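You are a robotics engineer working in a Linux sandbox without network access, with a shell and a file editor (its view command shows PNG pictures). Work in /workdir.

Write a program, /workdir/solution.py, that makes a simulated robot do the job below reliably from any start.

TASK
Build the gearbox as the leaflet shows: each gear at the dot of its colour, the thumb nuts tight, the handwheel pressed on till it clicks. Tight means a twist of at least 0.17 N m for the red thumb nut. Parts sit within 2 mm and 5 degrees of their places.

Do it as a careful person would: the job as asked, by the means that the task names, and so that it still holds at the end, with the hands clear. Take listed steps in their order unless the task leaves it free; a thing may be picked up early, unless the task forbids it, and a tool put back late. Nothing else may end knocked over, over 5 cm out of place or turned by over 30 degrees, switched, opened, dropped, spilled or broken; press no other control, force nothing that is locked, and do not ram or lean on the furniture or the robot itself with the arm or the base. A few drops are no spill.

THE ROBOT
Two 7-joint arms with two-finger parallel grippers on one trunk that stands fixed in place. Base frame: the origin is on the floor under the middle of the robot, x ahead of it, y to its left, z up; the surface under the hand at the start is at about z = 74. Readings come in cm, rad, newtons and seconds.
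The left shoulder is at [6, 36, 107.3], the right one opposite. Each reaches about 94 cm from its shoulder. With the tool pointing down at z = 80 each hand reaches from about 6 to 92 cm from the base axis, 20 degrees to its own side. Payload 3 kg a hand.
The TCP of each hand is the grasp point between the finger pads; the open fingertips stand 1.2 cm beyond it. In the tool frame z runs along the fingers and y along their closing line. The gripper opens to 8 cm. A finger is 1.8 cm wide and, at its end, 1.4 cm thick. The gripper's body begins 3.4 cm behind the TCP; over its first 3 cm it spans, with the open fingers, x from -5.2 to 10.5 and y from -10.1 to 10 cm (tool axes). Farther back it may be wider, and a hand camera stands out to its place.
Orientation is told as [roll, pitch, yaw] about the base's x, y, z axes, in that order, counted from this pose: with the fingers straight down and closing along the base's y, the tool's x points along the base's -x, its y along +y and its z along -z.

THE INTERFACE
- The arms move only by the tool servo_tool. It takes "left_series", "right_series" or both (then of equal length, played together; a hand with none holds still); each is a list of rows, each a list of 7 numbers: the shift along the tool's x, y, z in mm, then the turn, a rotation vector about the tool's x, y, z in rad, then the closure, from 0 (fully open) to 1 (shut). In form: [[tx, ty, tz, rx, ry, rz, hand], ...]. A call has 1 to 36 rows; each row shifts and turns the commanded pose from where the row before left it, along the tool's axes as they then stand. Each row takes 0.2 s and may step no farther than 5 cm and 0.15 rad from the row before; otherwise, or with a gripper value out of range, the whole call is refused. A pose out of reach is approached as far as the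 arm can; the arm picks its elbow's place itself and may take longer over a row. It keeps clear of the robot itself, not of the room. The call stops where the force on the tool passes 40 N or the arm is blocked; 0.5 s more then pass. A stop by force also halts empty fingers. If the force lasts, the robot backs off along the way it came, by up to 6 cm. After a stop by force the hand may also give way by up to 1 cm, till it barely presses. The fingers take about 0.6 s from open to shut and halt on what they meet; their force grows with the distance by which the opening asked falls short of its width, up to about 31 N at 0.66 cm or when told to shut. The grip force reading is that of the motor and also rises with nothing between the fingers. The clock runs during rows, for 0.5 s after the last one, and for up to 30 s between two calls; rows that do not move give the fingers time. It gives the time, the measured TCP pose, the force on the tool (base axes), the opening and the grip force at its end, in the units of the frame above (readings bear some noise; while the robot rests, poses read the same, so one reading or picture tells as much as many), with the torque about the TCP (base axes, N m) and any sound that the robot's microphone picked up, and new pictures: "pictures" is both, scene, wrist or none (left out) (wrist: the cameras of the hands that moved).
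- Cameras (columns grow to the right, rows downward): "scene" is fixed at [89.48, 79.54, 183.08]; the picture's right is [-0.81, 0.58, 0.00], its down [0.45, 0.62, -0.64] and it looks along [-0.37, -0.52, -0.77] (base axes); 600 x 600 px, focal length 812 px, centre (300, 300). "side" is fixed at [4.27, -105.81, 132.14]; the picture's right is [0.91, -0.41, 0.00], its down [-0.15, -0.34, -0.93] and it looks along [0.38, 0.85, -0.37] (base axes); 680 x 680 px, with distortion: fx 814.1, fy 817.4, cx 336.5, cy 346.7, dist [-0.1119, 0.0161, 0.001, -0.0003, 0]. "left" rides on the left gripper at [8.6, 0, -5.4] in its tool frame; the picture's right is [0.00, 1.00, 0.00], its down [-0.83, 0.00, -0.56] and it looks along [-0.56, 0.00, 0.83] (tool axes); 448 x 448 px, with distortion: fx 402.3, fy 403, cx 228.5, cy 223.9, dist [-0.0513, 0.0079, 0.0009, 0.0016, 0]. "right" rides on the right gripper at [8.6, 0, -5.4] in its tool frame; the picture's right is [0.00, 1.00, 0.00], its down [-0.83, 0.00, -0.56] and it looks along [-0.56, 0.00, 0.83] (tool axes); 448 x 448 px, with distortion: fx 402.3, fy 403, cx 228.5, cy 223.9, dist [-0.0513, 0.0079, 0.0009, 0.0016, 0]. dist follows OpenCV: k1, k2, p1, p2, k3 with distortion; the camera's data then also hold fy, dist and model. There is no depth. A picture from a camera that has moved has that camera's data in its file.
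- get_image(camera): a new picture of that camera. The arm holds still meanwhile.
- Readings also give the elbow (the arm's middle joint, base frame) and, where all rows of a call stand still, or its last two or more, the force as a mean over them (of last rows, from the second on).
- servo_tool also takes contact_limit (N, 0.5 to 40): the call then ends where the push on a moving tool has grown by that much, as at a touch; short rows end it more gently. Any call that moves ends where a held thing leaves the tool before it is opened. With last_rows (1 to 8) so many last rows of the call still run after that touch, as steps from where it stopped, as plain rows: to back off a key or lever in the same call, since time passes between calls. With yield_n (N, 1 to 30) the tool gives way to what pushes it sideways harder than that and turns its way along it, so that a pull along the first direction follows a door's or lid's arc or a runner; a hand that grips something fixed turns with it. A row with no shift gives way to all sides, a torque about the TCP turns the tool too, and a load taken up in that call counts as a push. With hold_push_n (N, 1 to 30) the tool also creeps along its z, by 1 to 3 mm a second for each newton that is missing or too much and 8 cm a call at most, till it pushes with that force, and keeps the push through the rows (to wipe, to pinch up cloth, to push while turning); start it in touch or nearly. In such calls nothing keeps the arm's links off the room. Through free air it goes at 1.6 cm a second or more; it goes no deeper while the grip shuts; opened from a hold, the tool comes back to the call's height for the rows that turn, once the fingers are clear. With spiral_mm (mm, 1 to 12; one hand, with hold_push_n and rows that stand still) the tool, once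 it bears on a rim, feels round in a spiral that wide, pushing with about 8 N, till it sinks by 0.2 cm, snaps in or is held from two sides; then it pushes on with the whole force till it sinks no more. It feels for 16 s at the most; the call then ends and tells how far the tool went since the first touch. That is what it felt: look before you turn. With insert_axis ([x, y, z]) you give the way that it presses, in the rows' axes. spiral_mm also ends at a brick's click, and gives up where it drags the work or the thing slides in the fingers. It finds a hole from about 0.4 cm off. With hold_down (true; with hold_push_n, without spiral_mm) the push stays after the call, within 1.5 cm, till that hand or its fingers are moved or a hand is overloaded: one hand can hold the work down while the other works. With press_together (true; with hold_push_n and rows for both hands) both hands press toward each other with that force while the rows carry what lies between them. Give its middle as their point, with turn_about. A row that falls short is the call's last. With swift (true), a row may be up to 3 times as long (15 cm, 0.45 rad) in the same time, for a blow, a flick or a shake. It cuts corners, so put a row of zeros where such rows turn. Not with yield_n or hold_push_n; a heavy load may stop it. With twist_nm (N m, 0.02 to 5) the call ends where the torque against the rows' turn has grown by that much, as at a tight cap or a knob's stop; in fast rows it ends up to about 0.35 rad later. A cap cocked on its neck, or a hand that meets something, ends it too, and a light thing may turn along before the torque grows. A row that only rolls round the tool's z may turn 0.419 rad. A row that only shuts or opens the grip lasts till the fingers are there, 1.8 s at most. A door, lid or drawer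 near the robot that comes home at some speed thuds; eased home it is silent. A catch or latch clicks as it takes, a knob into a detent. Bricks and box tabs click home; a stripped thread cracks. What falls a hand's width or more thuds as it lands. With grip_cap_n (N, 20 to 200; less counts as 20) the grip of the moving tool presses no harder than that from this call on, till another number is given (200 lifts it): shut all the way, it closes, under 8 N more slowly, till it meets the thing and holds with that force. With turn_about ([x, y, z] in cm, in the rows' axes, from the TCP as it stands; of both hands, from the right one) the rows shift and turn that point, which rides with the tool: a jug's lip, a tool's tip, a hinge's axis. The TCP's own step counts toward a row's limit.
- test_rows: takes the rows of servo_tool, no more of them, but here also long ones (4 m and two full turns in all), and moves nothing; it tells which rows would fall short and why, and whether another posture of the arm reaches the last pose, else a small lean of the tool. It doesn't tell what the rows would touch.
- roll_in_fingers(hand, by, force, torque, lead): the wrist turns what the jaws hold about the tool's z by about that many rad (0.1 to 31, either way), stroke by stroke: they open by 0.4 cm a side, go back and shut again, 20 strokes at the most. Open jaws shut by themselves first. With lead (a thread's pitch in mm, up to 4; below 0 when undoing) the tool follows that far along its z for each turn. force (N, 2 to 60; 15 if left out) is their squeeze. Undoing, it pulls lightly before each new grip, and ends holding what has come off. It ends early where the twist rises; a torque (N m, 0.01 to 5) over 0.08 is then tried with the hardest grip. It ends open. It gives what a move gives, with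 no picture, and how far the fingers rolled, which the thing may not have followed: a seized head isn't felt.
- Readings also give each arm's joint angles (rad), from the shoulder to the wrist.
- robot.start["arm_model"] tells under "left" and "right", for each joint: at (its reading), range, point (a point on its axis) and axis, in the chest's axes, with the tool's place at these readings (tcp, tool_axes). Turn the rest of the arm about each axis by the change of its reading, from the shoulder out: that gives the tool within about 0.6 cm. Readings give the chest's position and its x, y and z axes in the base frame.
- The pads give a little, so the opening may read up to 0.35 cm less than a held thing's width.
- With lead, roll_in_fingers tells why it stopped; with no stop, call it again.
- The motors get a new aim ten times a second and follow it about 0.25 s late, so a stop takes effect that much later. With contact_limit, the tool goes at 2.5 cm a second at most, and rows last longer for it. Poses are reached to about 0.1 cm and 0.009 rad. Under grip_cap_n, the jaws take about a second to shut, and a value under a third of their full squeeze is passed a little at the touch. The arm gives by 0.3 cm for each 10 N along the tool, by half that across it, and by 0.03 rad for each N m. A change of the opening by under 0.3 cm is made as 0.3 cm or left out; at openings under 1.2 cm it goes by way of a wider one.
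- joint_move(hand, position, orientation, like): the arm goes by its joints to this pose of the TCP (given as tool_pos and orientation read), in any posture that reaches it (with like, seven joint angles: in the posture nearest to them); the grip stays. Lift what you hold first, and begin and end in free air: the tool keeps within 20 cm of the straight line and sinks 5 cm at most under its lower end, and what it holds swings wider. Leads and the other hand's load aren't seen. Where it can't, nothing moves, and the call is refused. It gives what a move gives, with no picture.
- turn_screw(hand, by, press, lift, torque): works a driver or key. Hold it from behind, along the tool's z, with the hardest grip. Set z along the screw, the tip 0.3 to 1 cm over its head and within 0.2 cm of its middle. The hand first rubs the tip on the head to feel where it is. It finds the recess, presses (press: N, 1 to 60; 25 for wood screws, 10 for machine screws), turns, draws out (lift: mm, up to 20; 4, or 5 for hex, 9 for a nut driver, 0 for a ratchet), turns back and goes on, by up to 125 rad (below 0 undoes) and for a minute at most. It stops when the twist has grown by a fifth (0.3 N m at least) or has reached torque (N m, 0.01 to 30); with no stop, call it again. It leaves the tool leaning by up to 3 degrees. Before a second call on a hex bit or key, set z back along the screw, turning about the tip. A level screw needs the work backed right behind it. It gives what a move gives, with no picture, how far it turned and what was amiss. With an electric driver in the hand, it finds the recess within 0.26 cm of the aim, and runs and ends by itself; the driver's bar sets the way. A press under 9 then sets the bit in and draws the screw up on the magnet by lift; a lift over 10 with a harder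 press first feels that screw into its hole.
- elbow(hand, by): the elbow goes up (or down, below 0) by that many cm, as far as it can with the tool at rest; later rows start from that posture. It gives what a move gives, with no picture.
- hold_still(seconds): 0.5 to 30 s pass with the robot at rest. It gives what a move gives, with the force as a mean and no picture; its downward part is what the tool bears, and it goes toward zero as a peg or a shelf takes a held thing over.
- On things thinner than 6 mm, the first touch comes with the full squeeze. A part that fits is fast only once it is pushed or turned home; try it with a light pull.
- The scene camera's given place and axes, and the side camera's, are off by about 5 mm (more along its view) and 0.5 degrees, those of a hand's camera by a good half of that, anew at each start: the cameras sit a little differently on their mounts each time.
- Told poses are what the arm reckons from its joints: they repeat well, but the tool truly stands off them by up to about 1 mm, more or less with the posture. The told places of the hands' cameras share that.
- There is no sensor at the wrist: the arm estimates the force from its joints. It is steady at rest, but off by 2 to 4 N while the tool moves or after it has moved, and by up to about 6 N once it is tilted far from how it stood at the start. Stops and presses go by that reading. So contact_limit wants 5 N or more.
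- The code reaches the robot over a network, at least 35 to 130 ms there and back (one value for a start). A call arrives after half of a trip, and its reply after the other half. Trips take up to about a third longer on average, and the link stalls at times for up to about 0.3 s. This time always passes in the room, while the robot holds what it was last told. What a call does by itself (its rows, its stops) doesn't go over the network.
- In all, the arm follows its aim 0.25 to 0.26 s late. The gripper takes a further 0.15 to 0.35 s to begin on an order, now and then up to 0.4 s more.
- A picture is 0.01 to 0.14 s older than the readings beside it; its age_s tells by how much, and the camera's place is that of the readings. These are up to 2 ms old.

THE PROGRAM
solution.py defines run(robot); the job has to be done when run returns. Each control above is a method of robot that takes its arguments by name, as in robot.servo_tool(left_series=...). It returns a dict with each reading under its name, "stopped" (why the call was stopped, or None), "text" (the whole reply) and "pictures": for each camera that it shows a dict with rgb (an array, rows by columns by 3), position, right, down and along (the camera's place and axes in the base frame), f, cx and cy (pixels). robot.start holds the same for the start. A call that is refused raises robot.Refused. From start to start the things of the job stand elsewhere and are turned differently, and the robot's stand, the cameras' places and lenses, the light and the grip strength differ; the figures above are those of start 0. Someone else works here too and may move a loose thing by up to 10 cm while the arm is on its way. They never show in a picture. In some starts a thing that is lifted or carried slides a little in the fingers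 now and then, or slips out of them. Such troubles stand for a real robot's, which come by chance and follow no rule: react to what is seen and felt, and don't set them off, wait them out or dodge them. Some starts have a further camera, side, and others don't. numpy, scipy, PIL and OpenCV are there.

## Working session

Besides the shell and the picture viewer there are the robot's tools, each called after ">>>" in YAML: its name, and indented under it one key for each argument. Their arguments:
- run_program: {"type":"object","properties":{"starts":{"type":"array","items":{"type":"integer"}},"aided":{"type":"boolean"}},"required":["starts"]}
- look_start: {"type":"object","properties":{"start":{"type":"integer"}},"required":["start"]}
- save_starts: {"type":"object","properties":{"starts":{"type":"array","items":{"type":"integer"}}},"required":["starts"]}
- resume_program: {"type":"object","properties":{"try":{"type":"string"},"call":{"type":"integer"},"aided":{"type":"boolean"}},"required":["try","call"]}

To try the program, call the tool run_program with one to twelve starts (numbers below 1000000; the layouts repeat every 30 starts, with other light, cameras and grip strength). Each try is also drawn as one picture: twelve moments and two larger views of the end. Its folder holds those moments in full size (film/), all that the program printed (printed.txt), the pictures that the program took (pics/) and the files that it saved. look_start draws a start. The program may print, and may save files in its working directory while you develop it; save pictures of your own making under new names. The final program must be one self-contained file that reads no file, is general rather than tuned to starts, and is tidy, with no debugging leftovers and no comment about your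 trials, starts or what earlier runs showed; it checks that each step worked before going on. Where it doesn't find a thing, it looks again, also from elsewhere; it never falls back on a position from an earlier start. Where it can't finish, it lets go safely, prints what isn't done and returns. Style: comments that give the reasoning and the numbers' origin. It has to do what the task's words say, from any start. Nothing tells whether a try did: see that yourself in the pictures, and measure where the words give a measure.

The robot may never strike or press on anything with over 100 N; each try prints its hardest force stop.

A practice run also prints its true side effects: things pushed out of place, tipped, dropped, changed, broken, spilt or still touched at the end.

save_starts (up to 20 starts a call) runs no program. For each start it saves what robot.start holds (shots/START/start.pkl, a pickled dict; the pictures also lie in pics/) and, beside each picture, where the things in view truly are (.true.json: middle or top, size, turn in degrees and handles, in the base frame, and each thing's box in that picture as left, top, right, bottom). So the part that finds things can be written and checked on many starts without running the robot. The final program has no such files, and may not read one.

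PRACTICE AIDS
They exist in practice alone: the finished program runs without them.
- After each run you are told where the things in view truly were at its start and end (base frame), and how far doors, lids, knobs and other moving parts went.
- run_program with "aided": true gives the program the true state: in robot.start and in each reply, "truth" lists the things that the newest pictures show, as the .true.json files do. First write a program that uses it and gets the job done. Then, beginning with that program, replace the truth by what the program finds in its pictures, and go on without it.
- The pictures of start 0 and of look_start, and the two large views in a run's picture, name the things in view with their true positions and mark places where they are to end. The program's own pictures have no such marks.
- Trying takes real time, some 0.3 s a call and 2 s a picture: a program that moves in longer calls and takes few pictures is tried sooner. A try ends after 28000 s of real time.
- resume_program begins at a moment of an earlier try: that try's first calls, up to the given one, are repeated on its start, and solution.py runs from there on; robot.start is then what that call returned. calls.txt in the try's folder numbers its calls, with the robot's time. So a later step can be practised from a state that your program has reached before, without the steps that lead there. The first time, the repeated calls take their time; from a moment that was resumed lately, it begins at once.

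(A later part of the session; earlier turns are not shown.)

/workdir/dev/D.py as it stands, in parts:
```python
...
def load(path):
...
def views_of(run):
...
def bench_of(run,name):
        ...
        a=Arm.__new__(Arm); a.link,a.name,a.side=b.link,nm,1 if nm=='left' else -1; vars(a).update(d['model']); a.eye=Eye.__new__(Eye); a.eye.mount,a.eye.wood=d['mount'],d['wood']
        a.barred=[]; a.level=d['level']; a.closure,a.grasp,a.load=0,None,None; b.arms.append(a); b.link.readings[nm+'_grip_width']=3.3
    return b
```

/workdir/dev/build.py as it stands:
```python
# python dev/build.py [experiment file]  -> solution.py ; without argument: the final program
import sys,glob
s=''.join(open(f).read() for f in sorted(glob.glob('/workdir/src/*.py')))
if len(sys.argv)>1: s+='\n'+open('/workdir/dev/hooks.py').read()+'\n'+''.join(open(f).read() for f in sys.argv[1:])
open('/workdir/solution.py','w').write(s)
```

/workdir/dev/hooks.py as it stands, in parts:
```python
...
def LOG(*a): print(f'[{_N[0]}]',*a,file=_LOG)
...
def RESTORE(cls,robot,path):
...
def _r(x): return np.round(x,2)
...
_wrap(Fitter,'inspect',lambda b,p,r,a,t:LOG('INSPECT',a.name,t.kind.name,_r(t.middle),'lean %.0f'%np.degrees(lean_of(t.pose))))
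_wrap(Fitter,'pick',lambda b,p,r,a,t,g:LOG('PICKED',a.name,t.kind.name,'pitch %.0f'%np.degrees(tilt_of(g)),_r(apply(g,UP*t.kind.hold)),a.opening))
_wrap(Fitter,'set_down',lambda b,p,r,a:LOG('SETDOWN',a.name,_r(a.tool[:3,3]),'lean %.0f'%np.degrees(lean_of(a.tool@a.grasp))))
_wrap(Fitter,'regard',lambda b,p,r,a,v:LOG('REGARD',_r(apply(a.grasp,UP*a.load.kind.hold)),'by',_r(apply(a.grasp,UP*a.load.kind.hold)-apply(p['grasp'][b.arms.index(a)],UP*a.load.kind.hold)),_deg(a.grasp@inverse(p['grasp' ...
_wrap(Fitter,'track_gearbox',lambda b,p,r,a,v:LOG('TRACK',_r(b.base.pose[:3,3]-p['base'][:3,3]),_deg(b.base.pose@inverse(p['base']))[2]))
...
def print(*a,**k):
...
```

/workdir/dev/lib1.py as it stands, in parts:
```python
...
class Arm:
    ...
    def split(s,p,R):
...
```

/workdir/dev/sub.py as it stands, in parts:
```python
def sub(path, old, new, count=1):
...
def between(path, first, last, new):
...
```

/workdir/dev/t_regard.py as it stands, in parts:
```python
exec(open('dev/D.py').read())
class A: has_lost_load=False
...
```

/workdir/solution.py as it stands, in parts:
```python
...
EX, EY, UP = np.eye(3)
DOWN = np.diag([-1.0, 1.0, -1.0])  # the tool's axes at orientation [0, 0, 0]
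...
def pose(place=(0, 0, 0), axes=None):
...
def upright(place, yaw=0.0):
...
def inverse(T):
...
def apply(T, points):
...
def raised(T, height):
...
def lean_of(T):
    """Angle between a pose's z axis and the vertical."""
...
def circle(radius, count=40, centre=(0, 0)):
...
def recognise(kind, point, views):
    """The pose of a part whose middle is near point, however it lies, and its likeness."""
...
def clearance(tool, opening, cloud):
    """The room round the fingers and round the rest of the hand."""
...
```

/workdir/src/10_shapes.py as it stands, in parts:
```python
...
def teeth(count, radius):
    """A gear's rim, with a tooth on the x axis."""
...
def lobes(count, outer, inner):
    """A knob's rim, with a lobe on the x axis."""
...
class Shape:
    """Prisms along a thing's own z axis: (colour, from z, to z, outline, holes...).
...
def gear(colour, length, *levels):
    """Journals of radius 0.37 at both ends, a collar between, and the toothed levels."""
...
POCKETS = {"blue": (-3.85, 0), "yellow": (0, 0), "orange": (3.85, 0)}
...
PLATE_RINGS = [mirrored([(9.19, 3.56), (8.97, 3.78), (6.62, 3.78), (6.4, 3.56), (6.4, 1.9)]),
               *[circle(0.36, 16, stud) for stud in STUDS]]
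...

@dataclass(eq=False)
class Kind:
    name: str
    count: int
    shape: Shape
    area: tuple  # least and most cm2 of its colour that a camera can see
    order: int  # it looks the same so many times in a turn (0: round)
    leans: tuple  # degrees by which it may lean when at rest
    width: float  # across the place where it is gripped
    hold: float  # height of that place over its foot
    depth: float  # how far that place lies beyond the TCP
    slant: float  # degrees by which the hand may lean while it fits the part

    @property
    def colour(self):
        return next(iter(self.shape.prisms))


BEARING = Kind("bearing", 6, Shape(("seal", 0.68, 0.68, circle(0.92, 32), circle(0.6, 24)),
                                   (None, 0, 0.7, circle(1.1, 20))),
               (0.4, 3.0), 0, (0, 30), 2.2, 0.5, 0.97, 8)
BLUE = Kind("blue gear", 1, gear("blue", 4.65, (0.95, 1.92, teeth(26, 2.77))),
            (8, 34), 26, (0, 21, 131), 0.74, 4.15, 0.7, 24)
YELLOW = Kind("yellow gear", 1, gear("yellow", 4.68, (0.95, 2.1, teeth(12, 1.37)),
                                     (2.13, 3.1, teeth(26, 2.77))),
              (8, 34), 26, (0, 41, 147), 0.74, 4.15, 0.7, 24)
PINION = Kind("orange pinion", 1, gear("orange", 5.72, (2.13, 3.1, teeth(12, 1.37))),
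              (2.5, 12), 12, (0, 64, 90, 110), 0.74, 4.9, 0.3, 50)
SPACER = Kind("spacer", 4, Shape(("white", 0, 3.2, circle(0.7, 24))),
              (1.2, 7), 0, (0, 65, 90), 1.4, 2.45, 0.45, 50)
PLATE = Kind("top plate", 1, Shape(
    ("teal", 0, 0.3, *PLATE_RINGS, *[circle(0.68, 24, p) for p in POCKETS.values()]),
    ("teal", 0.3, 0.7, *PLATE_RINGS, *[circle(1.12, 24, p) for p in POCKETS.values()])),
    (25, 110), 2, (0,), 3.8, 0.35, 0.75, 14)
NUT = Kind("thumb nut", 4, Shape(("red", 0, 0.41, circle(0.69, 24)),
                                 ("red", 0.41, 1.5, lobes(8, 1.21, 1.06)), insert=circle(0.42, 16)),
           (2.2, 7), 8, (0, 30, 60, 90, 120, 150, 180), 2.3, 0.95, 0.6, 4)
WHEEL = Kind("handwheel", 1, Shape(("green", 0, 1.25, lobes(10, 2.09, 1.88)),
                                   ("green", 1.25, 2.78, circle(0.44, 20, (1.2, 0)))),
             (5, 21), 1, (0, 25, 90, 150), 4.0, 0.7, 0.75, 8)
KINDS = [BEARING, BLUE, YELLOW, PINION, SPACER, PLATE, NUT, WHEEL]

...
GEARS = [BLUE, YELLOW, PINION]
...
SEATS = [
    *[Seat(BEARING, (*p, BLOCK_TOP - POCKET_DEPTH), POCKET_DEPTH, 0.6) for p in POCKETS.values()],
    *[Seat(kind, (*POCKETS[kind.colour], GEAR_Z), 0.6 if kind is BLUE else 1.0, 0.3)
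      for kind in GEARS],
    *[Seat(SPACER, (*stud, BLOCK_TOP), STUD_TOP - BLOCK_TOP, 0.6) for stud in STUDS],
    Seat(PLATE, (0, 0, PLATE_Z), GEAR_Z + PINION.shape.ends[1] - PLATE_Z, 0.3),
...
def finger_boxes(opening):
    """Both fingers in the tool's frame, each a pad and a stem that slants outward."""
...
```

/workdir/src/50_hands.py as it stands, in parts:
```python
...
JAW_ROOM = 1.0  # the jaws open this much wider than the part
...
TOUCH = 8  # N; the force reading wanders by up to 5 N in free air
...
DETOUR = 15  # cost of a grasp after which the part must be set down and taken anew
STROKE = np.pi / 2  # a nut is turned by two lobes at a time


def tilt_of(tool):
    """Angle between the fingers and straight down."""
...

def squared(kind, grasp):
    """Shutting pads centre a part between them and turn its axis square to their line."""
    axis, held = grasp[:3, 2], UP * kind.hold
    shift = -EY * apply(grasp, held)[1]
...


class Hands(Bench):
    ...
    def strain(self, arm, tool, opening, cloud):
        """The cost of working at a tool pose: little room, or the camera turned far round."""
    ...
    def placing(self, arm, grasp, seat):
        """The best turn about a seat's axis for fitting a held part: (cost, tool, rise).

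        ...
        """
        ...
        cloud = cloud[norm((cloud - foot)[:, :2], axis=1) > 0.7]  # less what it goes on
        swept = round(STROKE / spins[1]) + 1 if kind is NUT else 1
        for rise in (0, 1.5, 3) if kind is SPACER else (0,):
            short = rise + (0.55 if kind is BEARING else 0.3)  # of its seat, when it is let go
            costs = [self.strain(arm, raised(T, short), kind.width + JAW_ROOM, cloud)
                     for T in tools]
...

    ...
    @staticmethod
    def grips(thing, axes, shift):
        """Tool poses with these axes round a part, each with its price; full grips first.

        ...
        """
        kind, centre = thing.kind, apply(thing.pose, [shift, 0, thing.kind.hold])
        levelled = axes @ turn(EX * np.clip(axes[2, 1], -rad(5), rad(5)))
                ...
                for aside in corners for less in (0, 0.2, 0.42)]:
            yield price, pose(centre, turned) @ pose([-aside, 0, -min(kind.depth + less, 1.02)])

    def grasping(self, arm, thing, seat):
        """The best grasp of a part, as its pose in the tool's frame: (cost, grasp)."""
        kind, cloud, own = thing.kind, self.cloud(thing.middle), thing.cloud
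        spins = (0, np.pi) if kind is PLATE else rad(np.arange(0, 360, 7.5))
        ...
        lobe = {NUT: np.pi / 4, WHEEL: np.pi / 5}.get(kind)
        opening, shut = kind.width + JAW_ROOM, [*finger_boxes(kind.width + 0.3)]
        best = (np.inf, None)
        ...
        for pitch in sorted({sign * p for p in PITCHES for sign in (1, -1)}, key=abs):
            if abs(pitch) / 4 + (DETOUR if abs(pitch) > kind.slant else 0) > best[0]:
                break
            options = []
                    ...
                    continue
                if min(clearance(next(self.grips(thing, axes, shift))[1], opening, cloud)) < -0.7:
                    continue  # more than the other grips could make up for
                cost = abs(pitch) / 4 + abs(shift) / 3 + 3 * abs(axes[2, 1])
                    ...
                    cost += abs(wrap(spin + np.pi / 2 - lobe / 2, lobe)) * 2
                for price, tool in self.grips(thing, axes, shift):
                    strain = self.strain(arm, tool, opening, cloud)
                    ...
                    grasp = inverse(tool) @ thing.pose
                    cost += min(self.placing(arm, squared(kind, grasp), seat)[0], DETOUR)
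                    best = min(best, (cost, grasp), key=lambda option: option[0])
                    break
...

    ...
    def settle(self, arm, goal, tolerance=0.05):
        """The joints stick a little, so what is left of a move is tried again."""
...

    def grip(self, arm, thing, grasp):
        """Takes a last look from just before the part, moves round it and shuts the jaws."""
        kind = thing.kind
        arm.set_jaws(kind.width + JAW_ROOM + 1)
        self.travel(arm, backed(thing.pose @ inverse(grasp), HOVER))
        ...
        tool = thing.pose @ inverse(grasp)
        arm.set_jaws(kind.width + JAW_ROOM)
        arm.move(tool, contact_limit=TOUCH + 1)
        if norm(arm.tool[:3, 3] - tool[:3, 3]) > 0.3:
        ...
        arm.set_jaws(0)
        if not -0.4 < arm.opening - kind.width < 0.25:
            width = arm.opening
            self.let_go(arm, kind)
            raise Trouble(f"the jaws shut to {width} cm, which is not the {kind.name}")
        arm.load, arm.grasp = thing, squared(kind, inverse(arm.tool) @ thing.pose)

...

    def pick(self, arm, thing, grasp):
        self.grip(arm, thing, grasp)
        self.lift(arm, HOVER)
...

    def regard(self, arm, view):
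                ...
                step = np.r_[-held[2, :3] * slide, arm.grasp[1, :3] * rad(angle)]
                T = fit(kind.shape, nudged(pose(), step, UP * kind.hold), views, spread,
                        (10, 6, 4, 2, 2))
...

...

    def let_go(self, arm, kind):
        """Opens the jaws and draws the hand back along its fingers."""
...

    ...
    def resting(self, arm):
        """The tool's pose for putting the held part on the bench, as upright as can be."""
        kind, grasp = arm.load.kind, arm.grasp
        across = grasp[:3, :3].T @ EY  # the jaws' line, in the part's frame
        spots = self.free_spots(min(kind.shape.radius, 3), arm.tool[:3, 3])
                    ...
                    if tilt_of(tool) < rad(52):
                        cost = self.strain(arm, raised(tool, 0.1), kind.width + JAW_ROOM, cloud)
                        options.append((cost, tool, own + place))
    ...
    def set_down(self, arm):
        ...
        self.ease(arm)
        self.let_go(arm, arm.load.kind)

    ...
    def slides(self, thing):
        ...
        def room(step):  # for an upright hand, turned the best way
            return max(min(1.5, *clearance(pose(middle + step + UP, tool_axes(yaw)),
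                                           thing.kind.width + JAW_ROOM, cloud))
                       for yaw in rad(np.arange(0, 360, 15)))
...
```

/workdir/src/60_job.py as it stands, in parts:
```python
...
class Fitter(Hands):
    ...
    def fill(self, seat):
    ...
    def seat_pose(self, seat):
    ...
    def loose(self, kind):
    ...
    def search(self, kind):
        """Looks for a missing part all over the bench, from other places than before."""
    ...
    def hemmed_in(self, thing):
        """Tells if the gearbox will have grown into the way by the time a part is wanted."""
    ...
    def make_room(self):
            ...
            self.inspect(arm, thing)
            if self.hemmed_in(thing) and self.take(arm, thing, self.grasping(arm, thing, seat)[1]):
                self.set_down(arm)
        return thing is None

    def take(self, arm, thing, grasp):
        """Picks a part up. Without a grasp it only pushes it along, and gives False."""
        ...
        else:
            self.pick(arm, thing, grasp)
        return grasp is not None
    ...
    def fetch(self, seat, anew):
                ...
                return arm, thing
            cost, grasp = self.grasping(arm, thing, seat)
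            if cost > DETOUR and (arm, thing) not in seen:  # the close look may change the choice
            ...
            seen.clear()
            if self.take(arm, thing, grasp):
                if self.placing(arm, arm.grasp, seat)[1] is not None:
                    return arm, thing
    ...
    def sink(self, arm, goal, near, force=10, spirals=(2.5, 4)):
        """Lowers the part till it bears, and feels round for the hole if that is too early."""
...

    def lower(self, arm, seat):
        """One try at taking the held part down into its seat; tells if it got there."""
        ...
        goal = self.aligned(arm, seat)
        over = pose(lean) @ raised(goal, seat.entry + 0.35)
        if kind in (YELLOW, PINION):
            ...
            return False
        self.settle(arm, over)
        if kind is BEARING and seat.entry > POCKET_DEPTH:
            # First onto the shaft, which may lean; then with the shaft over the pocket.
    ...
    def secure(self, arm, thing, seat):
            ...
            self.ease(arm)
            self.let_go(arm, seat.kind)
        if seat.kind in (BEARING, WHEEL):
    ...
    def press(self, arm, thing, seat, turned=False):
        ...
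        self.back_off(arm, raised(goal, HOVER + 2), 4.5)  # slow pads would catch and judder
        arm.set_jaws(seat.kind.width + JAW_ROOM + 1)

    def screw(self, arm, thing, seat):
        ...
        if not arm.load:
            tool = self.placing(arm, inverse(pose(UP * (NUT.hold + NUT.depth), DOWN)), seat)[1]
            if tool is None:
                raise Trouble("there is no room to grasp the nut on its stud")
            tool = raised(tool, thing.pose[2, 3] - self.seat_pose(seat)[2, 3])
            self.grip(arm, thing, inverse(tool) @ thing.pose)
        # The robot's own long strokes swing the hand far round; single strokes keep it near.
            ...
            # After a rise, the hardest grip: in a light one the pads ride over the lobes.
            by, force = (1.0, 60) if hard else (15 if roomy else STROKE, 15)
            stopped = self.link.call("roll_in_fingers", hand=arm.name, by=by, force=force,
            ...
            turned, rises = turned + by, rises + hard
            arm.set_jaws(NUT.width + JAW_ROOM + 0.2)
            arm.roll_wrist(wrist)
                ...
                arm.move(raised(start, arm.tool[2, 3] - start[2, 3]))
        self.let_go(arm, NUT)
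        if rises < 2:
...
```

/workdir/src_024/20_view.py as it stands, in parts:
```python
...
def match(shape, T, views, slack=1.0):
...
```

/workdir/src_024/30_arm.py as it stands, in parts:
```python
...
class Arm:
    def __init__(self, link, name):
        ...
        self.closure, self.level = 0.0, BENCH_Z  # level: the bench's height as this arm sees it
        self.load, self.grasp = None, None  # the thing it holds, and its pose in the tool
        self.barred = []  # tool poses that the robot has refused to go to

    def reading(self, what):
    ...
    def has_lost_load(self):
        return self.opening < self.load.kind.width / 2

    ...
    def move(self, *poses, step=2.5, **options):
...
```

```bash
cd /workdir; dev/lg 026_start53 RES | awk '$9+0>0.12 || $10+0>0.12 || /foot/' | cut -c1-120; grep -n "limit at" runs/026_start53/log.txt | cut -c1-250
```

```text
[212] RES yellow gear A F 1.5 d -0.01 z -0.03 -0.03 foot [-0.   -0.03 -0.03] lean 1
[217] RES yellow gear B F -0.4 d 0.04 z -0.02 -0.02 foot [ 0.07  0.01 -0.02] lean 0
[222] RES yellow gear C F 0.4 d 0.01 z -0.03 -0.03 foot [ 0.04 -0.   -0.03] lean 0
[231] RES yellow gear A F 1.8 d -0.00 z 0.48 0.48 foot [-0.25  0.12  0.58] lean 1
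[252] RES yellow gear A F 4.9 d 0.10 z 0.67 0.58 foot [-0.    0.15  0.56] lean 3
[270] RES yellow gear C F 3.2 d 0.14 z 0.77 0.80 foot [-0.17 -0.49  0.81] lean 3
[294] RES yellow gear C F 0.9 d -0.03 z 0.41 -0.02 foot [ 0.05 -0.01 -0.03] lean 0
[323] RES yellow gear A F 0.9 d 0.09 z -0.01 -0.01 foot [-0.03 -0.01 -0.02] lean 0
[328] RES yellow gear B F 1.3 d 0.03 z -0.03 -0.03 foot [ 0.02 -0.03 -0.05] lean 0
[334] RES yellow gear C F 0.7 d 0.05 z -0.03 -0.03 foot [ 0.03 -0.01 -0.04] lean 0
[361] RES yellow gear A F 2.6 d -0.01 z 0.59 0.59 foot [0.1  0.26 0.59] lean 0
[402] RES yellow gear C F 0.1 d 0.05 z 0.47 0.47 foot [-0.03 -0.04 -0.03] lean 0
[412] RES yellow gear A F 0.3 d 0.07 z -0.01 -0.01 foot [ 0.02 -0.02 -0.02] lean 0
[420] RES yellow gear B F 0.5 d 0.07 z -0.02 -0.02 foot [ 0.01  0.03 -0.03] lean 0
[428] RES yellow gear C F 0.5 d 0.04 z -0.01 -0.01 foot [ 0.   -0.03 -0.02] lean 0
[490] RES yellow gear A F 1.1 d -0.06 z -0.06 -0.06 foot [ 0.03 -0.01 -0.05] lean 0
[495] RES yellow gear B F 1.3 d 0.02 z -0.06 -0.06 foot [-0.01  0.01 -0.04] lean 0
[504] RES yellow gear C F 4.8 d 0.08 z 0.58 0.54 foot [0.09 0.47 0.6 ] lean 4
[518] RES yellow gear B F 0.3 d -0.04 z 0.60 0.25 foot [-0.04  0.05  0.23] lean 0
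[552] RES yellow gear A F 5.0 d 0.20 z 0.61 0.61 foot [-0.87 -0.21  0.64] lean 10
[611] RES orange pinion A F 0.8 d 0.01 z -0.01 -0.01 foot [-0.01  0.01 -0.02] lean 0
[616] RES orange pinion B F 0.3 d 0.00 z -0.02 -0.02 foot [ 0.01 -0.   -0.02] lean 0
[621] RES orange pinion C F 0.5 d 0.01 z -0.02 -0.02 foot [ 0.01  0.03 -0.02] lean 0
[638] RES orange pinion C F 5.3 d 0.15 z 0.58 0.58 foot [-0.42 -0.26  0.54] lean 5
[651] RES orange pinion A F 5.3 d 0.09 z 0.78 0.67 foot [0.09 0.3  0.66] lean 0
[661] RES orange pinion B F 1.5 d 0.00 z 0.54 0.54 foot [-0.03 -0.06  0.54] lean 0
[671] RES orange pinion C F -0.3 d 0.03 z 0.46 0.46 foot [0.06 0.01 0.46] lean 0
[705] RES orange pinion B F 1.3 d 0.03 z 0.48 0.45 foot [-0.02  0.01  0.5 ] lean 0
[715] RES orange pinion C F 1.5 d 0.02 z 0.51 0.03 foot [ 0.45  0.06 -0.02] lean 8
[727] RES orange pinion A F 1.9 d 0.05 z 0.54 0.53 foot [-0.02  0.04  0.52] lean 0
[736] RES orange pinion B F 0.9 d 0.00 z -0.00 -0.00 foot [ 0.06  0.05 -0.01] lean 0
[744] RES orange pinion C F 0.4 d 0.01 z 0.01 0.01 foot [ 0.39  0.15 -0.03] lean 7
[814] RES orange pinion A F 5.0 d 0.09 z 0.65 0.65 foot [ 0.39 -0.17  0.6 ] lean 7
[825] RES orange pinion B F 0.8 d 0.09 z -0.01 -0.01 foot [ 0.07  0.03 -0.04] lean 0
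[831] RES orange pinion C F 1.7 d -0.03 z 0.48 0.48 foot [0.05 0.01 0.47] lean 0
[874] RES orange pinion A F 6.5 d 0.08 z 0.63 0.63 foot [ 0.07 -0.22  0.65] lean 0
[888] RES orange pinion C F 2.0 d -0.01 z 0.49 0.02 foot [ 0.03  0.   -0.01] lean 0
[899] RES orange pinion A F 4.7 d 0.08 z 0.57 0.54 foot [0.01 0.1  0.51] lean 0
[918] RES orange pinion A F 1.2 d 0.00 z 0.02 0.02 foot [ 0.02  0.03 -0.02] lean 0
[924] RES orange pinion B F 1.3 d 0.05 z 0.00 0.00 foot [ 0.46  0.06 -0.03] lean 8
[932] RES orange pinion C F 1.6 d -0.06 z 0.01 0.01 foot [ 0.45 -0.02 -0.02] lean 8
[938] RES orange pinion A F 2.1 d -0.01 z 0.57 0.05 foot [0.37 0.18 0.03] lean 8
[981] RES orange pinion C F -0.8 d -0.05 z 0.45 -0.00 foot [ 0.03  0.   -0.  ] lean 0
[993] RES orange pinion A F 2.1 d 0.04 z 0.53 0.03 foot [-0.02  0.02  0.  ] lean 0
[1007] RES orange pinion C F 0.9 d -0.01 z 0.51 0.02 foot [ 0.04 -0.01 -0.02] lean 0
210:[358]     servo l 1  t 514.5 p [52.38, 13.57, 80.88] [0.009, -0.028, -0.162] F [0.8, 0.3, 1.8] T [0.01, 0.06, 0.2] w 0.7 25.6 stopped in row 1 (left hand): the force on the tool passed its limit at 51 N (the readings are from after the stop); the
```

```bash
cd /workdir; grep -n "\.width\|\.hold\b\|\.depth\|let_go(" src/*.py dev/hooks.py | cut -c1-150 | wc -l; cat > /tmp/e.py <<'E'
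exec(open('dev/sub.py').read())
# ---- shapes
between('10_shapes.py','''@dataclass(eq=False)
class Kind:''','''KINDS = [''','''@dataclass(eq=False)
class Hold:
    """A place where the jaws can take a part."""

    width: float  # across it
    height: float  # over the part's foot
    depth: float = 0.3  # how far it then lies beyond the TCP


@dataclass(eq=False)
class Kind:
    name: str
    count: int
    shape: Shape
    area: tuple  # least and most cm2 of its colour that a camera can see
    order: int  # it looks the same so many times in a turn (0: round)
    leans: tuple  # degrees by which it may lean when at rest
    slant: float  # degrees by which the hand may lean while it fits the part
    hold: Hold  # for fitting it
    spare_holds: tuple = ()  # only for setting it up again after a fall

    @property
    def colour(self):
        return next(iter(self.shape.prisms))


BEARING = Kind("bearing", 6, Shape(("seal", 0.68, 0.68, circle(0.92, 32), circle(0.6, 24)),
                                   (None, 0, 0.7, circle(1.1, 20))),
               (0.4, 3.0), 0, (0, 30), 8, Hold(2.2, 0.5, 0.97))
BLUE = Kind("blue gear", 1, gear("blue", 4.65, (0.95, 1.92, teeth(26, 2.77))),
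            (8, 34), 26, (0, 21, 90, 131), 24, Hold(0.74, 4.15, 0.7), (Hold(5.5, 1.43),))
YELLOW = Kind("yellow gear", 1, gear("yellow", 4.68, (0.95, 2.1, teeth(12, 1.37)),
                                     (2.13, 3.1, teeth(26, 2.77))),
              (8, 34), 26, (0, 41, 90, 147), 24, Hold(0.74, 4.15, 0.7), (Hold(5.5, 2.6),))
PINION = Kind("orange pinion", 1, gear("orange", 5.72, (2.13, 3.1, teeth(12, 1.37))),
              (2.5, 12), 12, (0, 64, 90, 110), 50, Hold(0.74, 4.9),
              (Hold(2.7, 2.6), Hold(1.14, 1.0)))
SPACER = Kind("spacer", 4, Shape(("white", 0, 3.2, circle(0.7, 24))),
              (1.2, 7), 0, (0, 65, 90), 50, Hold(1.4, 2.45, 0.45), (Hold(1.4, 0.75, 0.45),))
PLATE = Kind("top plate", 1, Shape(
    ("teal", 0, 0.3, *PLATE_RINGS, *[circle(0.68, 24, p) for p in POCKETS.values()]),
    ("teal", 0.3, 0.7, *PLATE_RINGS, *[circle(1.12, 24, p) for p in POCKETS.values()])),
    (25, 110), 2, (0,), 14, Hold(3.8, 0.35, 0.75))
NUT = Kind("thumb nut", 4, Shape(("red", 0, 0.41, circle(0.69, 24)),
                                 ("red", 0.41, 1.5, lobes(8, 1.21, 1.06)), insert=circle(0.42, 16)),
           (2.2, 7), 8, (0, 30, 60, 90, 120, 150, 180), 4, Hold(2.3, 0.95, 0.6))
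WHEEL = Kind("handwheel", 1, Shape(("green", 0, 1.25, lobes(10, 2.09, 1.88)),
                                   ("green", 1.25, 2.78, circle(0.44, 20, (1.2, 0)))),
             (5, 21), 1, (0, 25, 90, 150), 8, Hold(4.0, 0.7, 0.75))
''')
sub('10_shapes.py','0.6 if kind is BLUE else 1.0, 0.3)\n      for kind in GEARS]','1.0, 0.2) for kind in GEARS]')
# ---- arm
sub('30_arm.py','''        self.load, self.grasp = None, None  # the thing it holds, and its pose in the tool
''','''        self.load, self.grasp = None, None  # the thing it holds, and its pose in the tool
        self.hold = None  # where it holds that, or was last sent to
''')
sub('30_arm.py','self.load.kind.width / 2','self.hold.width / 2')
# ---- hands
sub('50_hands.py','''STROKE = np.pi / 2  # a nut is turned by two lobes at a time
''','''# The hand rolls by two lobes to turn a nut, and by a small gear's tooth to mesh it.
ROLLS = {NUT: np.pi / 2, YELLOW: np.pi / 6, PINION: np.pi / 6}
''')
sub('50_hands.py','''def squared(kind, grasp):''','''def squared(hold, grasp):''')
sub('50_hands.py','''grasp[:3, 2], UP * kind.hold''','''grasp[:3, 2], UP * hold.height''')
sub('50_hands.py','''round(STROKE / spins[1]) + 1 if kind is NUT else 1''','''round(ROLLS.get(kind, 0) / spins[1]) + 1''')
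sub('50_hands.py','''raised(T, short), kind.width + JAW_ROOM''','''raised(T, short), kind.hold.width + JAW_ROOM''')
sub('50_hands.py','''def grips(thing, axes, shift):''','''def grips(thing, hold, axes, shift):''')
sub('50_hands.py','''kind, centre = thing.kind, apply(thing.pose, [shift, 0, thing.kind.hold])''','''centre = apply(thing.pose, [shift, 0, hold.height])''')
sub('50_hands.py','''kind.depth + less''','''hold.depth + less''')
sub('50_hands.py','''        """The best grasp of a part, as its pose in the tool's frame: (cost, grasp)."""
''','''        """The best way to take a part: (cost, hold, the part's pose in the tool's frame)."""
        for hold in (thing.kind.hold, *thing.kind.spare_holds):
            cost, grasp = self.grasping_by(arm, thing, hold, seat)
            if grasp is not None:
                return cost, hold, grasp
        return np.inf, None, None

    def grasping_by(self, arm, thing, hold, seat):
''')
sub('50_hands.py','''opening, shut = kind.width + JAW_ROOM, [*finger_boxes(kind.width + 0.3)]''','''opening, shut = hold.width + JAW_ROOM, [*finger_boxes(hold.width + 0.3)]''')
sub('50_hands.py','''            if abs(pitch) / 4 + (DETOUR if abs(pitch) > kind.slant else 0) > best[0]:
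''','''            least = 2 * DETOUR if hold is not kind.hold else DETOUR * (abs(pitch) > kind.slant)
            if abs(pitch) / 4 + least > best[0]:
''')
sub('50_hands.py','''                if min(clearance(next(self.grips(thing, axes, shift))[1], opening, cloud)) < -0.7:
''','''                grips = [*self.grips(thing, hold, axes, shift)]
                if min(clearance(grips[0][1], opening, cloud)) < -0.7:
''')
sub('50_hands.py','''in self.grips(thing, axes, shift):''','''in grips:''')
sub('50_hands.py','''                    cost += min(self.placing(arm, squared(kind, grasp), seat)[0], DETOUR)
''','''                    cost += least or min(self.placing(arm, squared(hold, grasp), seat)[0], DETOUR)
''')
sub('50_hands.py','''    def grip(self, arm, thing, grasp):''','''    def grip(self, arm, thing, hold, grasp):''')
sub('50_hands.py','''        kind = thing.kind
        arm.set_jaws(kind.width + JAW_ROOM + 1)''','''        kind, arm.hold = thing.kind, hold
        arm.set_jaws(hold.width + JAW_ROOM + 1)''')
sub('50_hands.py','''        arm.set_jaws(kind.width + JAW_ROOM)
        arm.move(tool, contact_limit=TOUCH + 1)''','''        arm.set_jaws(hold.width + JAW_ROOM)
        arm.move(tool, contact_limit=TOUCH + 1)''')
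sub('50_hands.py','''arm.opening - kind.width < 0.25''','''arm.opening - hold.width < 0.25''')
sub('50_hands.py','''self.let_go(arm, kind)''','''self.let_go(arm)''',0)
sub('50_hands.py','''squared(kind, inverse(arm.tool)''','''squared(hold, inverse(arm.tool)''')
sub('50_hands.py','''    def pick(self, arm, thing, grasp):
        self.grip(arm, thing, grasp)''','''    def pick(self, arm, thing, hold, grasp):
        self.grip(arm, thing, hold, grasp)''')
sub('50_hands.py','''step, UP * kind.hold)''','''step, UP * arm.hold.height)''')
sub('50_hands.py','''    def let_go(self, arm, kind):''','''    def let_go(self, arm):''')
sub('50_hands.py','''        arm.set_jaws(kind.width + JAW_ROOM)
        if arm.load:''','''        arm.set_jaws(arm.hold.width + JAW_ROOM)
        if arm.load:''')
sub('50_hands.py','''cost = self.strain(arm, raised(tool, 0.1), kind.width + JAW_ROOM, cloud)''','''cost = self.strain(arm, raised(tool, 0.1), opening, cloud)''')
sub('50_hands.py','''        kind, grasp = arm.load.kind, arm.grasp
''','''        kind, grasp, opening = arm.load.kind, arm.grasp, arm.hold.width + JAW_ROOM
''')
sub('50_hands.py','''self.let_go(arm, arm.load.kind)''','''self.let_go(arm)''')
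sub('50_hands.py','''thing.kind.width + JAW_ROOM''','''thing.kind.hold.width + JAW_ROOM''',0)
# ---- job
sub('60_job.py','''            if self.hemmed_in(thing) and self.take(arm, thing, self.grasping(arm, thing, seat)[1]):
''','''            way = self.grasping(arm, thing, seat)[1:]
            if self.hemmed_in(thing) and self.take(arm, thing, *way):
''')
sub('60_job.py','''def take(self, arm, thing, grasp):''','''def take(self, arm, thing, hold, grasp):''')
sub('60_job.py','''self.pick(arm, thing, grasp)''','''self.pick(arm, thing, hold, grasp)''')
sub('60_job.py','''cost, grasp = self.grasping(arm, thing, seat)''','''cost, hold, grasp = self.grasping(arm, thing, seat)''')
sub('60_job.py','''            if self.take(arm, thing, grasp):
                if self.placing(arm, arm.grasp, seat)[1] is not None:''','''            if self.take(arm, thing, hold, grasp):
                if hold is seat.kind.hold and self.placing(arm, arm.grasp, seat)[1] is not None:''')
between('60_job.py','''        over = pose(lean) @ raised(goal, seat.entry + 0.35)''','''        self.settle(arm, over)
        if kind is BEARING and seat.entry''','''        if kind in GEARS:
            return self.mesh(arm, seat, goal)
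        over = pose(lean) @ raised(goal, seat.entry + 0.35)
        if arm.move(over, contact_limit=TOUCH + 2):
            return False
''')
sub('60_job.py','''    def lower(self, arm, seat):''','''    def mesh(self, arm, seat, goal):
        """Stands a gear in its bearing, its teeth in those of the gear before it."""
        foot, along = self.seat_pose(seat)[:3, 3], self.base.pose[:3, 0]

        def beside(height, aside):
            return (upright(foot + UP * height + along * aside, -ROLLS.get(seat.kind, 0))
                    @ pose(-foot) @ goal)

        # From above, teeth would land on teeth. At 0.75 cm they overlap while the foot is
        # still over its bearing, so they come in from the side, rolling lest tip meet tip.
        if arm.move(beside(seat.entry + 0.35, 0.55), beside(0.75, 0.55), contact_limit=TOUCH):
            return False
        arm.move(beside(0.75, 0.3), step=0.15)
        # Feeling round would swing the gear in the fingers; it is lifted between tries.
        for shift in [(0, 0), *circle(0.1, 3)]:
            aim = pose([*shift, 0]) @ goal
            arm.move(raised(aim, 0.75), step=0.15)
            self.settle(arm, raised(aim, 0.75))
            if self.sink(arm, aim, seat.home, 6, ()):
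                return True
        return False

    def lower(self, arm, seat):''')
sub('60_job.py','''self.let_go(arm, seat.kind)''','''self.let_go(arm)''')
sub('60_job.py','''seat.kind.width + JAW_ROOM + 1''','''seat.kind.hold.width + JAW_ROOM + 1''')
sub('60_job.py','''            tool = self.placing(arm, inverse(pose(UP * (NUT.hold + NUT.depth), DOWN)), seat)[1]
''','''            grasp = inverse(pose(UP * (NUT.hold.height + NUT.hold.depth), DOWN))
            tool = self.placing(arm, grasp, seat)[1]
''')
sub('60_job.py','''self.grip(arm, thing, inverse(tool)''','''self.grip(arm, thing, NUT.hold, inverse(tool)''')
sub('60_job.py','''else STROKE, 15)''','''else ROLLS[NUT], 15)''')
sub('60_job.py','''NUT.width + JAW_ROOM''','''NUT.hold.width + JAW_ROOM''')
sub('60_job.py','''self.let_go(arm, NUT)''','''self.let_go(arm)''')
sub('60_job.py','''self.let_go(arm, arm.load.kind)''','''self.let_go(arm)''')
s=open('dev/hooks.py').read()
s=s.replace("lambda b,p,r,a,t,g:LOG('PICKED',a.name,t.kind.name,'pitch %.0f'%np.degrees(tilt_of(g)),_r(apply(g,UP*t.kind.hold))","lambda b,p,r,a,t,h,g:LOG('PICKED',a.name,t.kind.name,'SPARE' if h is not t.kind.hold else '','pitch %.0f'%np.degrees(tilt_of(g)),_r(apply(g,UP*h.height))").replace('UP*a.load.kind.hold','UP*a.hold.height').replace("a.barred=[];","a.barred=[]; a.hold=None;")
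open('dev/hooks.py','w').write(s)
s=open('dev/D.py').read().replace("a.barred=[];","a.barred=[]; a.hold=None;"); open('dev/D.py','w').write(s)
E
python /tmp/e.py; python dev/build.py; grep -n "kind\.width\|kind\.depth\|STROKE\|NUT\.width" solution.py; python -m pyflakes solution.py 2>&1 | head
cat > dev/t_spare.py <<'E'
exec(open('dev/D.py').read())
b=bench_of('024_start35','4'); t=b.loose(PINION)[0]; V=[v for v in views_of('024_start35') if v.n in(292,294)]
t.pose,s=recognise(PINION,np.array([56.39,6.41,77.59]),V); print(s,np.degrees(lean_of(t.pose)))
for a in b.arms:
    t0=time.time(); c,h,g=b.grasping(a,t,SEATS[5]); print(a.name,c,h,g is not None and np.degrees(tilt_of(g)),time.time()-t0)
b=bench_of('024_start39','3'); t=b.loose(YELLOW)[0]; V=[v for v in views_of('024_start39') if 256<v.n<=261]
t.pose,s=recognise(YELLOW,np.array([65.28,14.23,76.2]),V); print(s,np.degrees(lean_of(t.pose)))
for a in b.arms:
    t0=time.time(); c,h,g=b.grasping(a,t,SEATS[4]); print(a.name,c,h,g is not None and np.degrees(tilt_of(g)),time.time()-t0)
    if g is not None:
        a.load,a.grasp,a.hold=t,g,h; T=t.pose@inverse(g); b.link.readings.update({a.name+'_tool_pos':T[:3,3],a.name+'_orientation':[0,0,0]}); r=b.resting(a); print('rest lean',np.degrees(lean_of(r@g))); a.load=None
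E
python dev/t_spare.py
```

```text
26
python3.13: No module named pyflakes
0.9187309959169029 60.65893586603253
left inf None False 10.62472414970398
right inf None False 10.508069038391113
0.9363963425474431 147.1329426211933
left 63.593208484680154 Hold(width=5.5, height=2.6, depth=0.3) 109.92066435907087 3.923718214035034
rest lean 89.94908824412401
right 64.00479819654342 Hold(width=5.5, height=2.6, depth=0.3) 109.92066435907087 3.9658381938934326
rest lean 89.94908824412401
```

```bash
cd /workdir; cat > dev/slips.py <<'E'
import sys,glob,re
for run in sorted(sum([glob.glob(f'runs/{n}_start*') for n in sys.argv[1:]],[])):
    L=open(run+'/log.txt').read().split('\n')
    for i,l in enumerate(L):
        if 'PRINT' in l and ('left the tool' in l or 'slipped' in l):
            j=max(k for k in range(i) if 'INSPECT' in L[k]); calls=[x for x in L[j:i] if re.match(r'\[\d+\]     (servo|joint)',x)]
            g=max(k for k,x in enumerate(calls) if float(x.split(' w ')[1].split()[1])>10 and (k==0 or float(calls[k-1].split(' w ')[1].split()[1])<10))
            t=lambda x: float(re.search(r' t ([\d.]+)',x).group(1)); p=lambda x: re.search(r' p (\[.*?\])',x).group(1)
            nxt=next((x for x in L[i:] if 'INSPECT' in x),'')
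            print(run[5:],l.split()[0],L[j].split('INSPECT')[1][:22],'dt %.0f'%(t(calls[-1])-t(calls[g])),'n',len(calls)-g,calls[-1].split()[1],'from',p(calls[g]),'at',p(calls[-1]),'->',nxt.split('[')[-1])
E
python dev/slips.py 019 020 021 024
```

```text
020_start12 [410]  right spacer [ 77.41  dt 6 n 4 joint from [77.41, -36.78, 76.87] at [77.27, -27.98, 88.88] ->  77.55 -29.83  75.6 ] lean 0
020_start2 [413]  right spacer [ 39.65  dt 14 n 8 servo from [39.57, -48.9, 77.01] at [43.31, -13.8, 80.56] -> 
020_start2 [415]  right spacer [ 39.65  dt 17 n 10 joint from [39.57, -48.9, 77.01] at [36.0, -52.06, 108.3] -> 
020_start27 [125]  left bearing [42.15 2 dt 8 n 5 servo from [42.18, 26.98, 77.54] at [56.06, -3.17, 83.07] -> 56.06 -3.15 75.98] lean 0
020_start8 [181]  left blue gear [56.4  dt 5 n 3 servo from [57.26, 17.62, 78.5] at [57.25, 17.57, 88.92] -> 58.8  19.14 76.32] lean 21
021_start21 [164]  left bearing [47.96 1 dt 7 n 3 joint from [48.08, 15.99, 75.48] at [57.73, 1.37, 82.93] -> 57.74  1.57 76.25] lean 0
021_start21 [277]  left yellow gear [59. dt 4 n 3 joint from [59.36, 41.7, 78.93] at [60.36, 18.8, 85.43] -> 61.59 19.53 75.97] lean 41
021_start21 [528]  right top plate [30.7 dt 5 n 3 joint from [30.76, 15.79, 76.61] at [53.49, 1.72, 86.08] -> 53.52  1.99 81.57] lean 5
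021_start22 [86]  left bearing [50.45 4 dt 5 n 4 servo from [50.3, 40.8, 77.54] at [49.66, 40.71, 88.45] -> 45.07 40.85 76.44] lean 0
021_start22 [707]  left thumb nut [70.22 dt 5 n 4 servo from [70.21, -4.25, 76.87] at [70.32, -4.23, 86.66] -> 70.21 -4.07 76.17] lean 0
021_start22 [794]  left handwheel [44.76 dt 3 n 3 servo from [44.71, -3.92, 78.12] at [44.69, -3.88, 84.07] -> 44.95 -3.76 75.51] lean 0
024_start31 [171]  right bearing [36.72  dt 0 n 1 servo from [36.65, 20.1, 87.54] at [36.65, 20.1, 87.54] -> 36.71 20.23 76.39] lean 0
024_start53 [307]  left orange pinion [5 dt 6 n 4 joint from [54.66, 56.6, 79.19] at [57.14, 33.31, 89.07] -> 58.36 26.97 75.4 ] lean 90
024_start55 [88]  left bearing [54.35 2 dt 0 n 1 servo from [60.98, -1.79, 88.78] at [60.98, -1.79, 88.78] -> 61.1  -1.7  75.99] lean 0
024_start55 [375]  right spacer [ 67.55  dt 14 n 7 servo from [67.56, -39.38, 77.01] at [58.77, 10.13, 81.23] -> 58.71  9.96 77.52] lean 0
024_start56 [570]  right thumb nut [ 47. dt 5 n 3 joint from [47.2, -15.95, 75.51] at [52.74, -6.16, 84.35] -> 51.95 -8.22 76.11] lean 0
024_start58 [86]  left bearing [56.83 4 dt 4 n 3 servo from [56.76, 42.07, 77.5] at [56.72, 42.1, 88.93] -> 56.76 42.01 76.44] lean 0
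024_start58 [287]  left orange pinion [7 dt 4 n 4 servo from [79.12, 49.83, 79.21] at [79.13, 49.87, 88.17] -> 79.24 49.9  76.92] lean 0
```

```bash
cd /workdir; cat > dev/x10.py <<'E'
def run(robot):
    b=RESTORE(Fitter,robot,'/workdir/runs/024_start39/state_3.pkl'); b.upset=True; b.working=b.arms[0]; _N[0]=219
    for a in b.arms: a.closure=1-a.opening/8
    for seat in SEATS[4:7]: b.fill(seat)
E
python dev/build.py dev/x10.py; sed -n 217,221p runs/024_start39/calls.txt | cut -c1-100; grep -n "^\[21[5-9]\]" runs/024_start39/log.txt | cut -c1-60
```

```text
217 323.9 s get_image
218 326.1 s joint_move
219 326.2 s get_image
220 328.6 s joint_move
221 328.7 s get_image
293:[215]     servo l 1  t 322.7 p [62.6, 1.77, 80.55] [0.04
294:[216]     servo l 3  t 323.9 p [62.36, 1.66, 86.5] [0.04
295:[217]     look left check<fit_part
296:[218]     joint l 0  t 326.1 p [58.1, 2.62, 90.85] [0.00
297:[219]     look left view<check
298:[219] TRACK [ 0.04 -0.04  0.  ] -0.2
299:[219] SITS yellow gear [-0.024  0.242 -0.262] 0.4 0.02 0
300:[219] PRINT Trying again: the yellow gear is not in its 
```

>>> resume_program:
  try: "024_start39"
  call: 219

```text
start 39: the program ran to its end; ended at 678 s after 217 calls; force stops 0; side effects: none; picture: runs/027_start39/film.png
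truly, at the start (base frame, cm): gearbox base middle [62.7, 1.9, 77.3], turned -1.0 degrees; orange pinion middle [74.6, 13.3, 76.9], turned 156.0 degrees; yellow double gear middle [76.0, 39.7, 76.4], turned -26.0 degrees; blue output gear middle [63.3, 22.1, 77.1], turned -87.0 degrees; ball bearing middle [52.2, 38.6, 76.4], turned -82.0 degrees; ball bearing middle [52.9, 33.2, 76.4], turned -82.0 degrees; ball bearing middle [53.6, 27.9, 76.4], turned -82.0 degrees; ball bearing middle [46.8, 37.9, 76.4], turned -82.0 degrees; ball bearing middle [47.6, 32.5, 76.4], turned -82.0 degrees; ball bearing middle [48.3, 27.2, 76.4], turned -82.0 degrees; white spacer middle [36.7, -1.1, 75.6], turned 95.0 degrees; white spacer middle [69.8, -21.4, 75.6], turned 47.0 degrees; white spacer middle [43.9, -27.5, 75.6], turned 3.0 degrees; white spacer middle [40.8, -22.0, 75.6], turned 105.0 degrees; teal top plate middle [44.7, 12.5, 75.7], turned -84.0 degrees; red thumb nut middle [58.7, -15.7, 76.1], turned -90.0 degrees
truly, at the end (base frame, cm): gearbox base middle [62.6, 2.0, 77.3], turned 0.0 degrees; orange pinion middle [58.8, 2.0, 78.5], turned 105.0 degrees; yellow double gear middle [62.6, 2.0, 77.9], turned -130.0 degrees; blue output gear middle [66.5, 1.9, 77.9], turned -95.0 degrees; ball bearing middle [58.8, 2.0, 75.8], turned -58.0 degrees; ball bearing middle [62.6, 2.0, 75.8], turned -81.0 degrees; ball bearing middle [66.5, 1.9, 75.9], turned -49.0 degrees; ball bearing middle [46.8, 37.9, 76.4], turned -82.0 degrees; ball bearing middle [47.5, 32.5, 76.4], turned -82.0 degrees; ball bearing middle [48.3, 27.2, 76.4], turned -82.0 degrees; white spacer middle [70.4, 4.7, 77.5], turned 166.0 degrees; white spacer middle [69.8, -21.4, 75.6],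 turned 47.0 degrees; white spacer middle [43.9, -27.5, 75.6], turned 3.0 degrees; white spacer middle [40.8, -22.0, 75.6], turned 105.0 degrees; teal top plate middle [44.7, 12.5, 75.7], turned -84.0 degrees; red thumb nut middle [58.7, -15.7, 76.1], turned -90.0 degrees
Trying again: the yellow gear has moved.
```

```bash
cd /workdir; dev/lg 027_start39 | grep -v "TRACK\|REGARD" | cut -c1-130; cp -r src src_027
```

```text
[256] STOCK [('bearing', 3), ('blue gear', 0), ('yellow gear', 1), ('orange pinion', 1), ('spacer', 4), ('top plate', 1), ('thumb 
[261] INSPECT left yellow gear [65.27 14.24 76.22] lean 147
[269] PICKED left yellow gear SPARE pitch 110 [-0.45 -0.    0.3 ] 5.48
[274] SETDOWN left [54.24 16.25 82.43] lean 90
[279] INSPECT right yellow gear [54.29 13.87 76.59] lean 90
[287] PICKED right yellow gear  pitch 95 [-0.45 -0.    0.7 ] 0.64
[294] SETDOWN right [52.63 17.41 81.95] lean 45
[299] INSPECT left yellow gear [53.98 14.29 75.95] lean 41
[302] PRINT Trying again: the yellow gear has moved.
[339] STOCK [('bearing', 3), ('blue gear', 0), ('yellow gear', 1), ('orange pinion', 1), ('spacer', 4), ('top plate', 1), ('thumb 
[344] INSPECT left yellow gear [63.71 16.07 75.99] lean 41
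[352] PICKED left yellow gear  pitch 0 [ 0.  -0.   0.7] 0.62
[362] SINK yellow gear False [-0.08  0.04  0.49]
[368] SINK yellow gear False [-0.12 -0.06  0.49]
[373] SINK yellow gear False [ 0.02 -0.02  0.57]
[378] SINK yellow gear True [ 0.01 -0.01 -0.07]
[383] SITS yellow gear [-0.055  0.03   0.001] 0.6 0.96 0.9
[383] FILLED 4 yellow gear cpu 66
[387] INSPECT left orange pinion [74.64 13.38 76.92] lean 0
[395] PICKED left orange pinion  pitch 0 [ 0.  -0.   0.3] 0.68
[406] SINK orange pinion True [ 0.02  0.05 -0.03]
[411] SITS orange pinion [-0.07   0.002  0.014] 0.4 0.9 0.81
[411] FILLED 5 orange pinion cpu 5
[415] INSPECT left spacer [36.69 -1.07 75.67] lean 0
[423] PICKED left spacer  pitch 0 [-0.    0.    0.45] 1.24
[431] SINK spacer True [-0.26  0.11 -0.05]
[436] SITS spacer [-0.091 -0.019 -0.019] 1.2 0.73 0.77
[436] FILLED 6 spacer cpu 2
```

```bash
cd /workdir; dev/calls 027_start39 352 379 170
```

```text
[352] look left pick<g
[352] REGARD [-0.05 -0.01 0.68] by [-0.01 -0.01 0.01] [ 0. 0. -0.3] like 0.92
[352] PICKED left yellow gear pitch 0 [ 0. -0. 0.7] 0.62
[353] servo l 3 t 564.2 p [63.01, 14.59, 88.92] [-0.015, 0.721, -2.047] F [-0.7, 1.3, 0.4] w 0.62 35.1 
[354] joint l 0 t 566.2 p [62.83, 1.95, 89.04] [0.002, 0.0, -1.454] F [0.6, 0.4, 0.6] w 0.62 34.9 
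[355] servo l 2 t 567.1 p [62.76, 2.02, 86.47] [0.003, 0.0, -1.456] F [0.4, 0.4, 0.0] w 0.62 35.1 
[356] look left sight_seat<lower
[356] REGARD [-0.05 -0.01 0.69] by [-0. 0. 0.01] [ 0. 0. -0.1] like 0.89
[356] TRACK [-0.03 0. 0. ] 0.0
[357] servo l 6 {'cl': 8} t 570.3 p [62.24, 2.0, 81.2] [-0.005, 0.0, -1.981] F [0.7, 0.0, 0.7] w 0.62 35.3 
[358] servo l 2 t 571.3 p [62.52, 2.07, 81.24] [-0.005, 0.0, -1.981] F [0.2, 0.3, 0.7] w 0.62 35.0 
[359] servo l 5 t 572.9 p [62.72, 1.96, 81.21] [0.007, 0.0, -1.457] F [1.0, 0.3, 0.0] w 0.62 35.1 
[360] servo l 1 t 573.6 p [62.79, 2.04, 81.21] [0.0, -0.005, -1.449] F [0.0, -0.2, 0.4] w 0.62 35.0 
[361] servo l 5 {'cl': 8} t 575.1 p [62.72, 1.98, 81.03] [-0.004, -0.005, -1.45] F [-3.4, -0.1, 2.9] w 0.62 35.4 STOP4 touch
[362] servo l 7 {'hp': 6, } t 577.1 p [62.69, 2.05, 80.98] [-0.004, -0.005, -1.45] F [-4.5, -0.3, 5.2] w 0.62 35.4 
[362] SINK yellow gear False [-0.08 0.04 0.49]
[363] servo l 3 t 578.2 p [62.77, 1.93, 81.07] [-0.004, 0.002, -1.459] F [-4.4, -0.2, 3.2] w 0.62 35.3 
[364] servo l 1 t 579.0 p [62.92, 2.07, 81.29] [-0.002, 0.0, -1.459] F [-4.0, 0.3, 3.3] w 0.62 34.6 
[365] servo l 1 t 579.8 p [62.93, 2.0, 81.29] [0.0, 0.002, -1.457] F [-3.1, 1.1, 3.2] w 0.62 34.7 
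[366] servo l 1 t 580.6 p [62.88, 1.98, 81.23] [0.0, 0.0, -1.459] F [-3.9, 0.3, 4.2] w 0.62 34.9 
[367] servo l 5 {'cl': 8} t 582.1 p [62.73, 1.96, 81.04] [0.005, 0.0, -1.452] F [-2.5, 0.3, 1.8] w 0.62 35.3 STOP5 touch
[368] servo l 7 {'hp': 6, } t 584.1 p [62.75, 1.95, 80.98] [0.002, 0.0, -1.452] F [-6.5, 0.3, 5.5] w 0.62 34.2 
[368] SINK yellow gear False [-0.12 -0.06 0.49]
[369] servo l 2 t 585.1 p [62.77, 2.15, 81.06] [-0.003, 0.0, -1.454] F [-3.3, -0.5, 2.0] w 0.62 35.3 
[370] servo l 1 t 585.9 p [62.83, 2.12, 81.26] [0.01, 0.0, -1.452] F [1.2, 0.1, -0.3] w 0.62 34.9 
[371] servo l 1 t 586.6 p [62.7, 2.12, 81.23] [-0.002, 0.0, -1.461] F [1.3, 0.7, -1.0] w 0.62 34.7 
[372] servo l 5 {'cl': 8} t 588.2 p [62.73, 2.08, 81.06] [-0.004, 0.0, -1.461] F [1.2, 0.7, -0.3] w 0.62 35.6 STOP5 touch
[373] servo l 7 {'hp': 6, } t 590.1 p [62.74, 2.07, 81.06] [0.0, -0.002, -1.461] F [1.1, 0.3, 4.9] w 0.62 34.5 
[373] SINK yellow gear False [ 0.02 -0.02 0.57]
[374] servo l 2 t 591.1 p [62.73, 2.04, 81.05] [-0.002, 0.002, -1.454] F [1.4, 1.8, 3.7] w 0.62 34.7 
[375] servo l 1 t 591.9 p [62.57, 1.88, 81.06] [-0.002, 0.0, -1.454] F [2.0, 0.5, -0.4] w 0.62 34.7 
[376] servo l 1 t 592.7 p [62.7, 1.87, 81.25] [0.004, 0.005, -1.454] F [2.3, 0.3, -1.0] w 0.62 34.9 
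[377] servo l 1 t 593.5 p [62.8, 1.99, 81.23] [-0.002, -0.002, -1.461] F [2.7, 0.0, -0.5] w 0.62 34.9 
[378] servo l 5 {'cl': 8} t 595.1 p [62.73, 1.91, 80.42] [0.0, -0.003, -1.454] F [3.9, -1.4, 1.5] w 0.62 35.6 
[378] SINK yellow gear True [ 0.01 -0.01 -0.07]
[379] servo l 1 t 596.0 p [62.73, 1.91, 80.31] [0.0, -0.003, -1.454] F [1.9, 0.1, 0.1] w 1.72 0.2 
```

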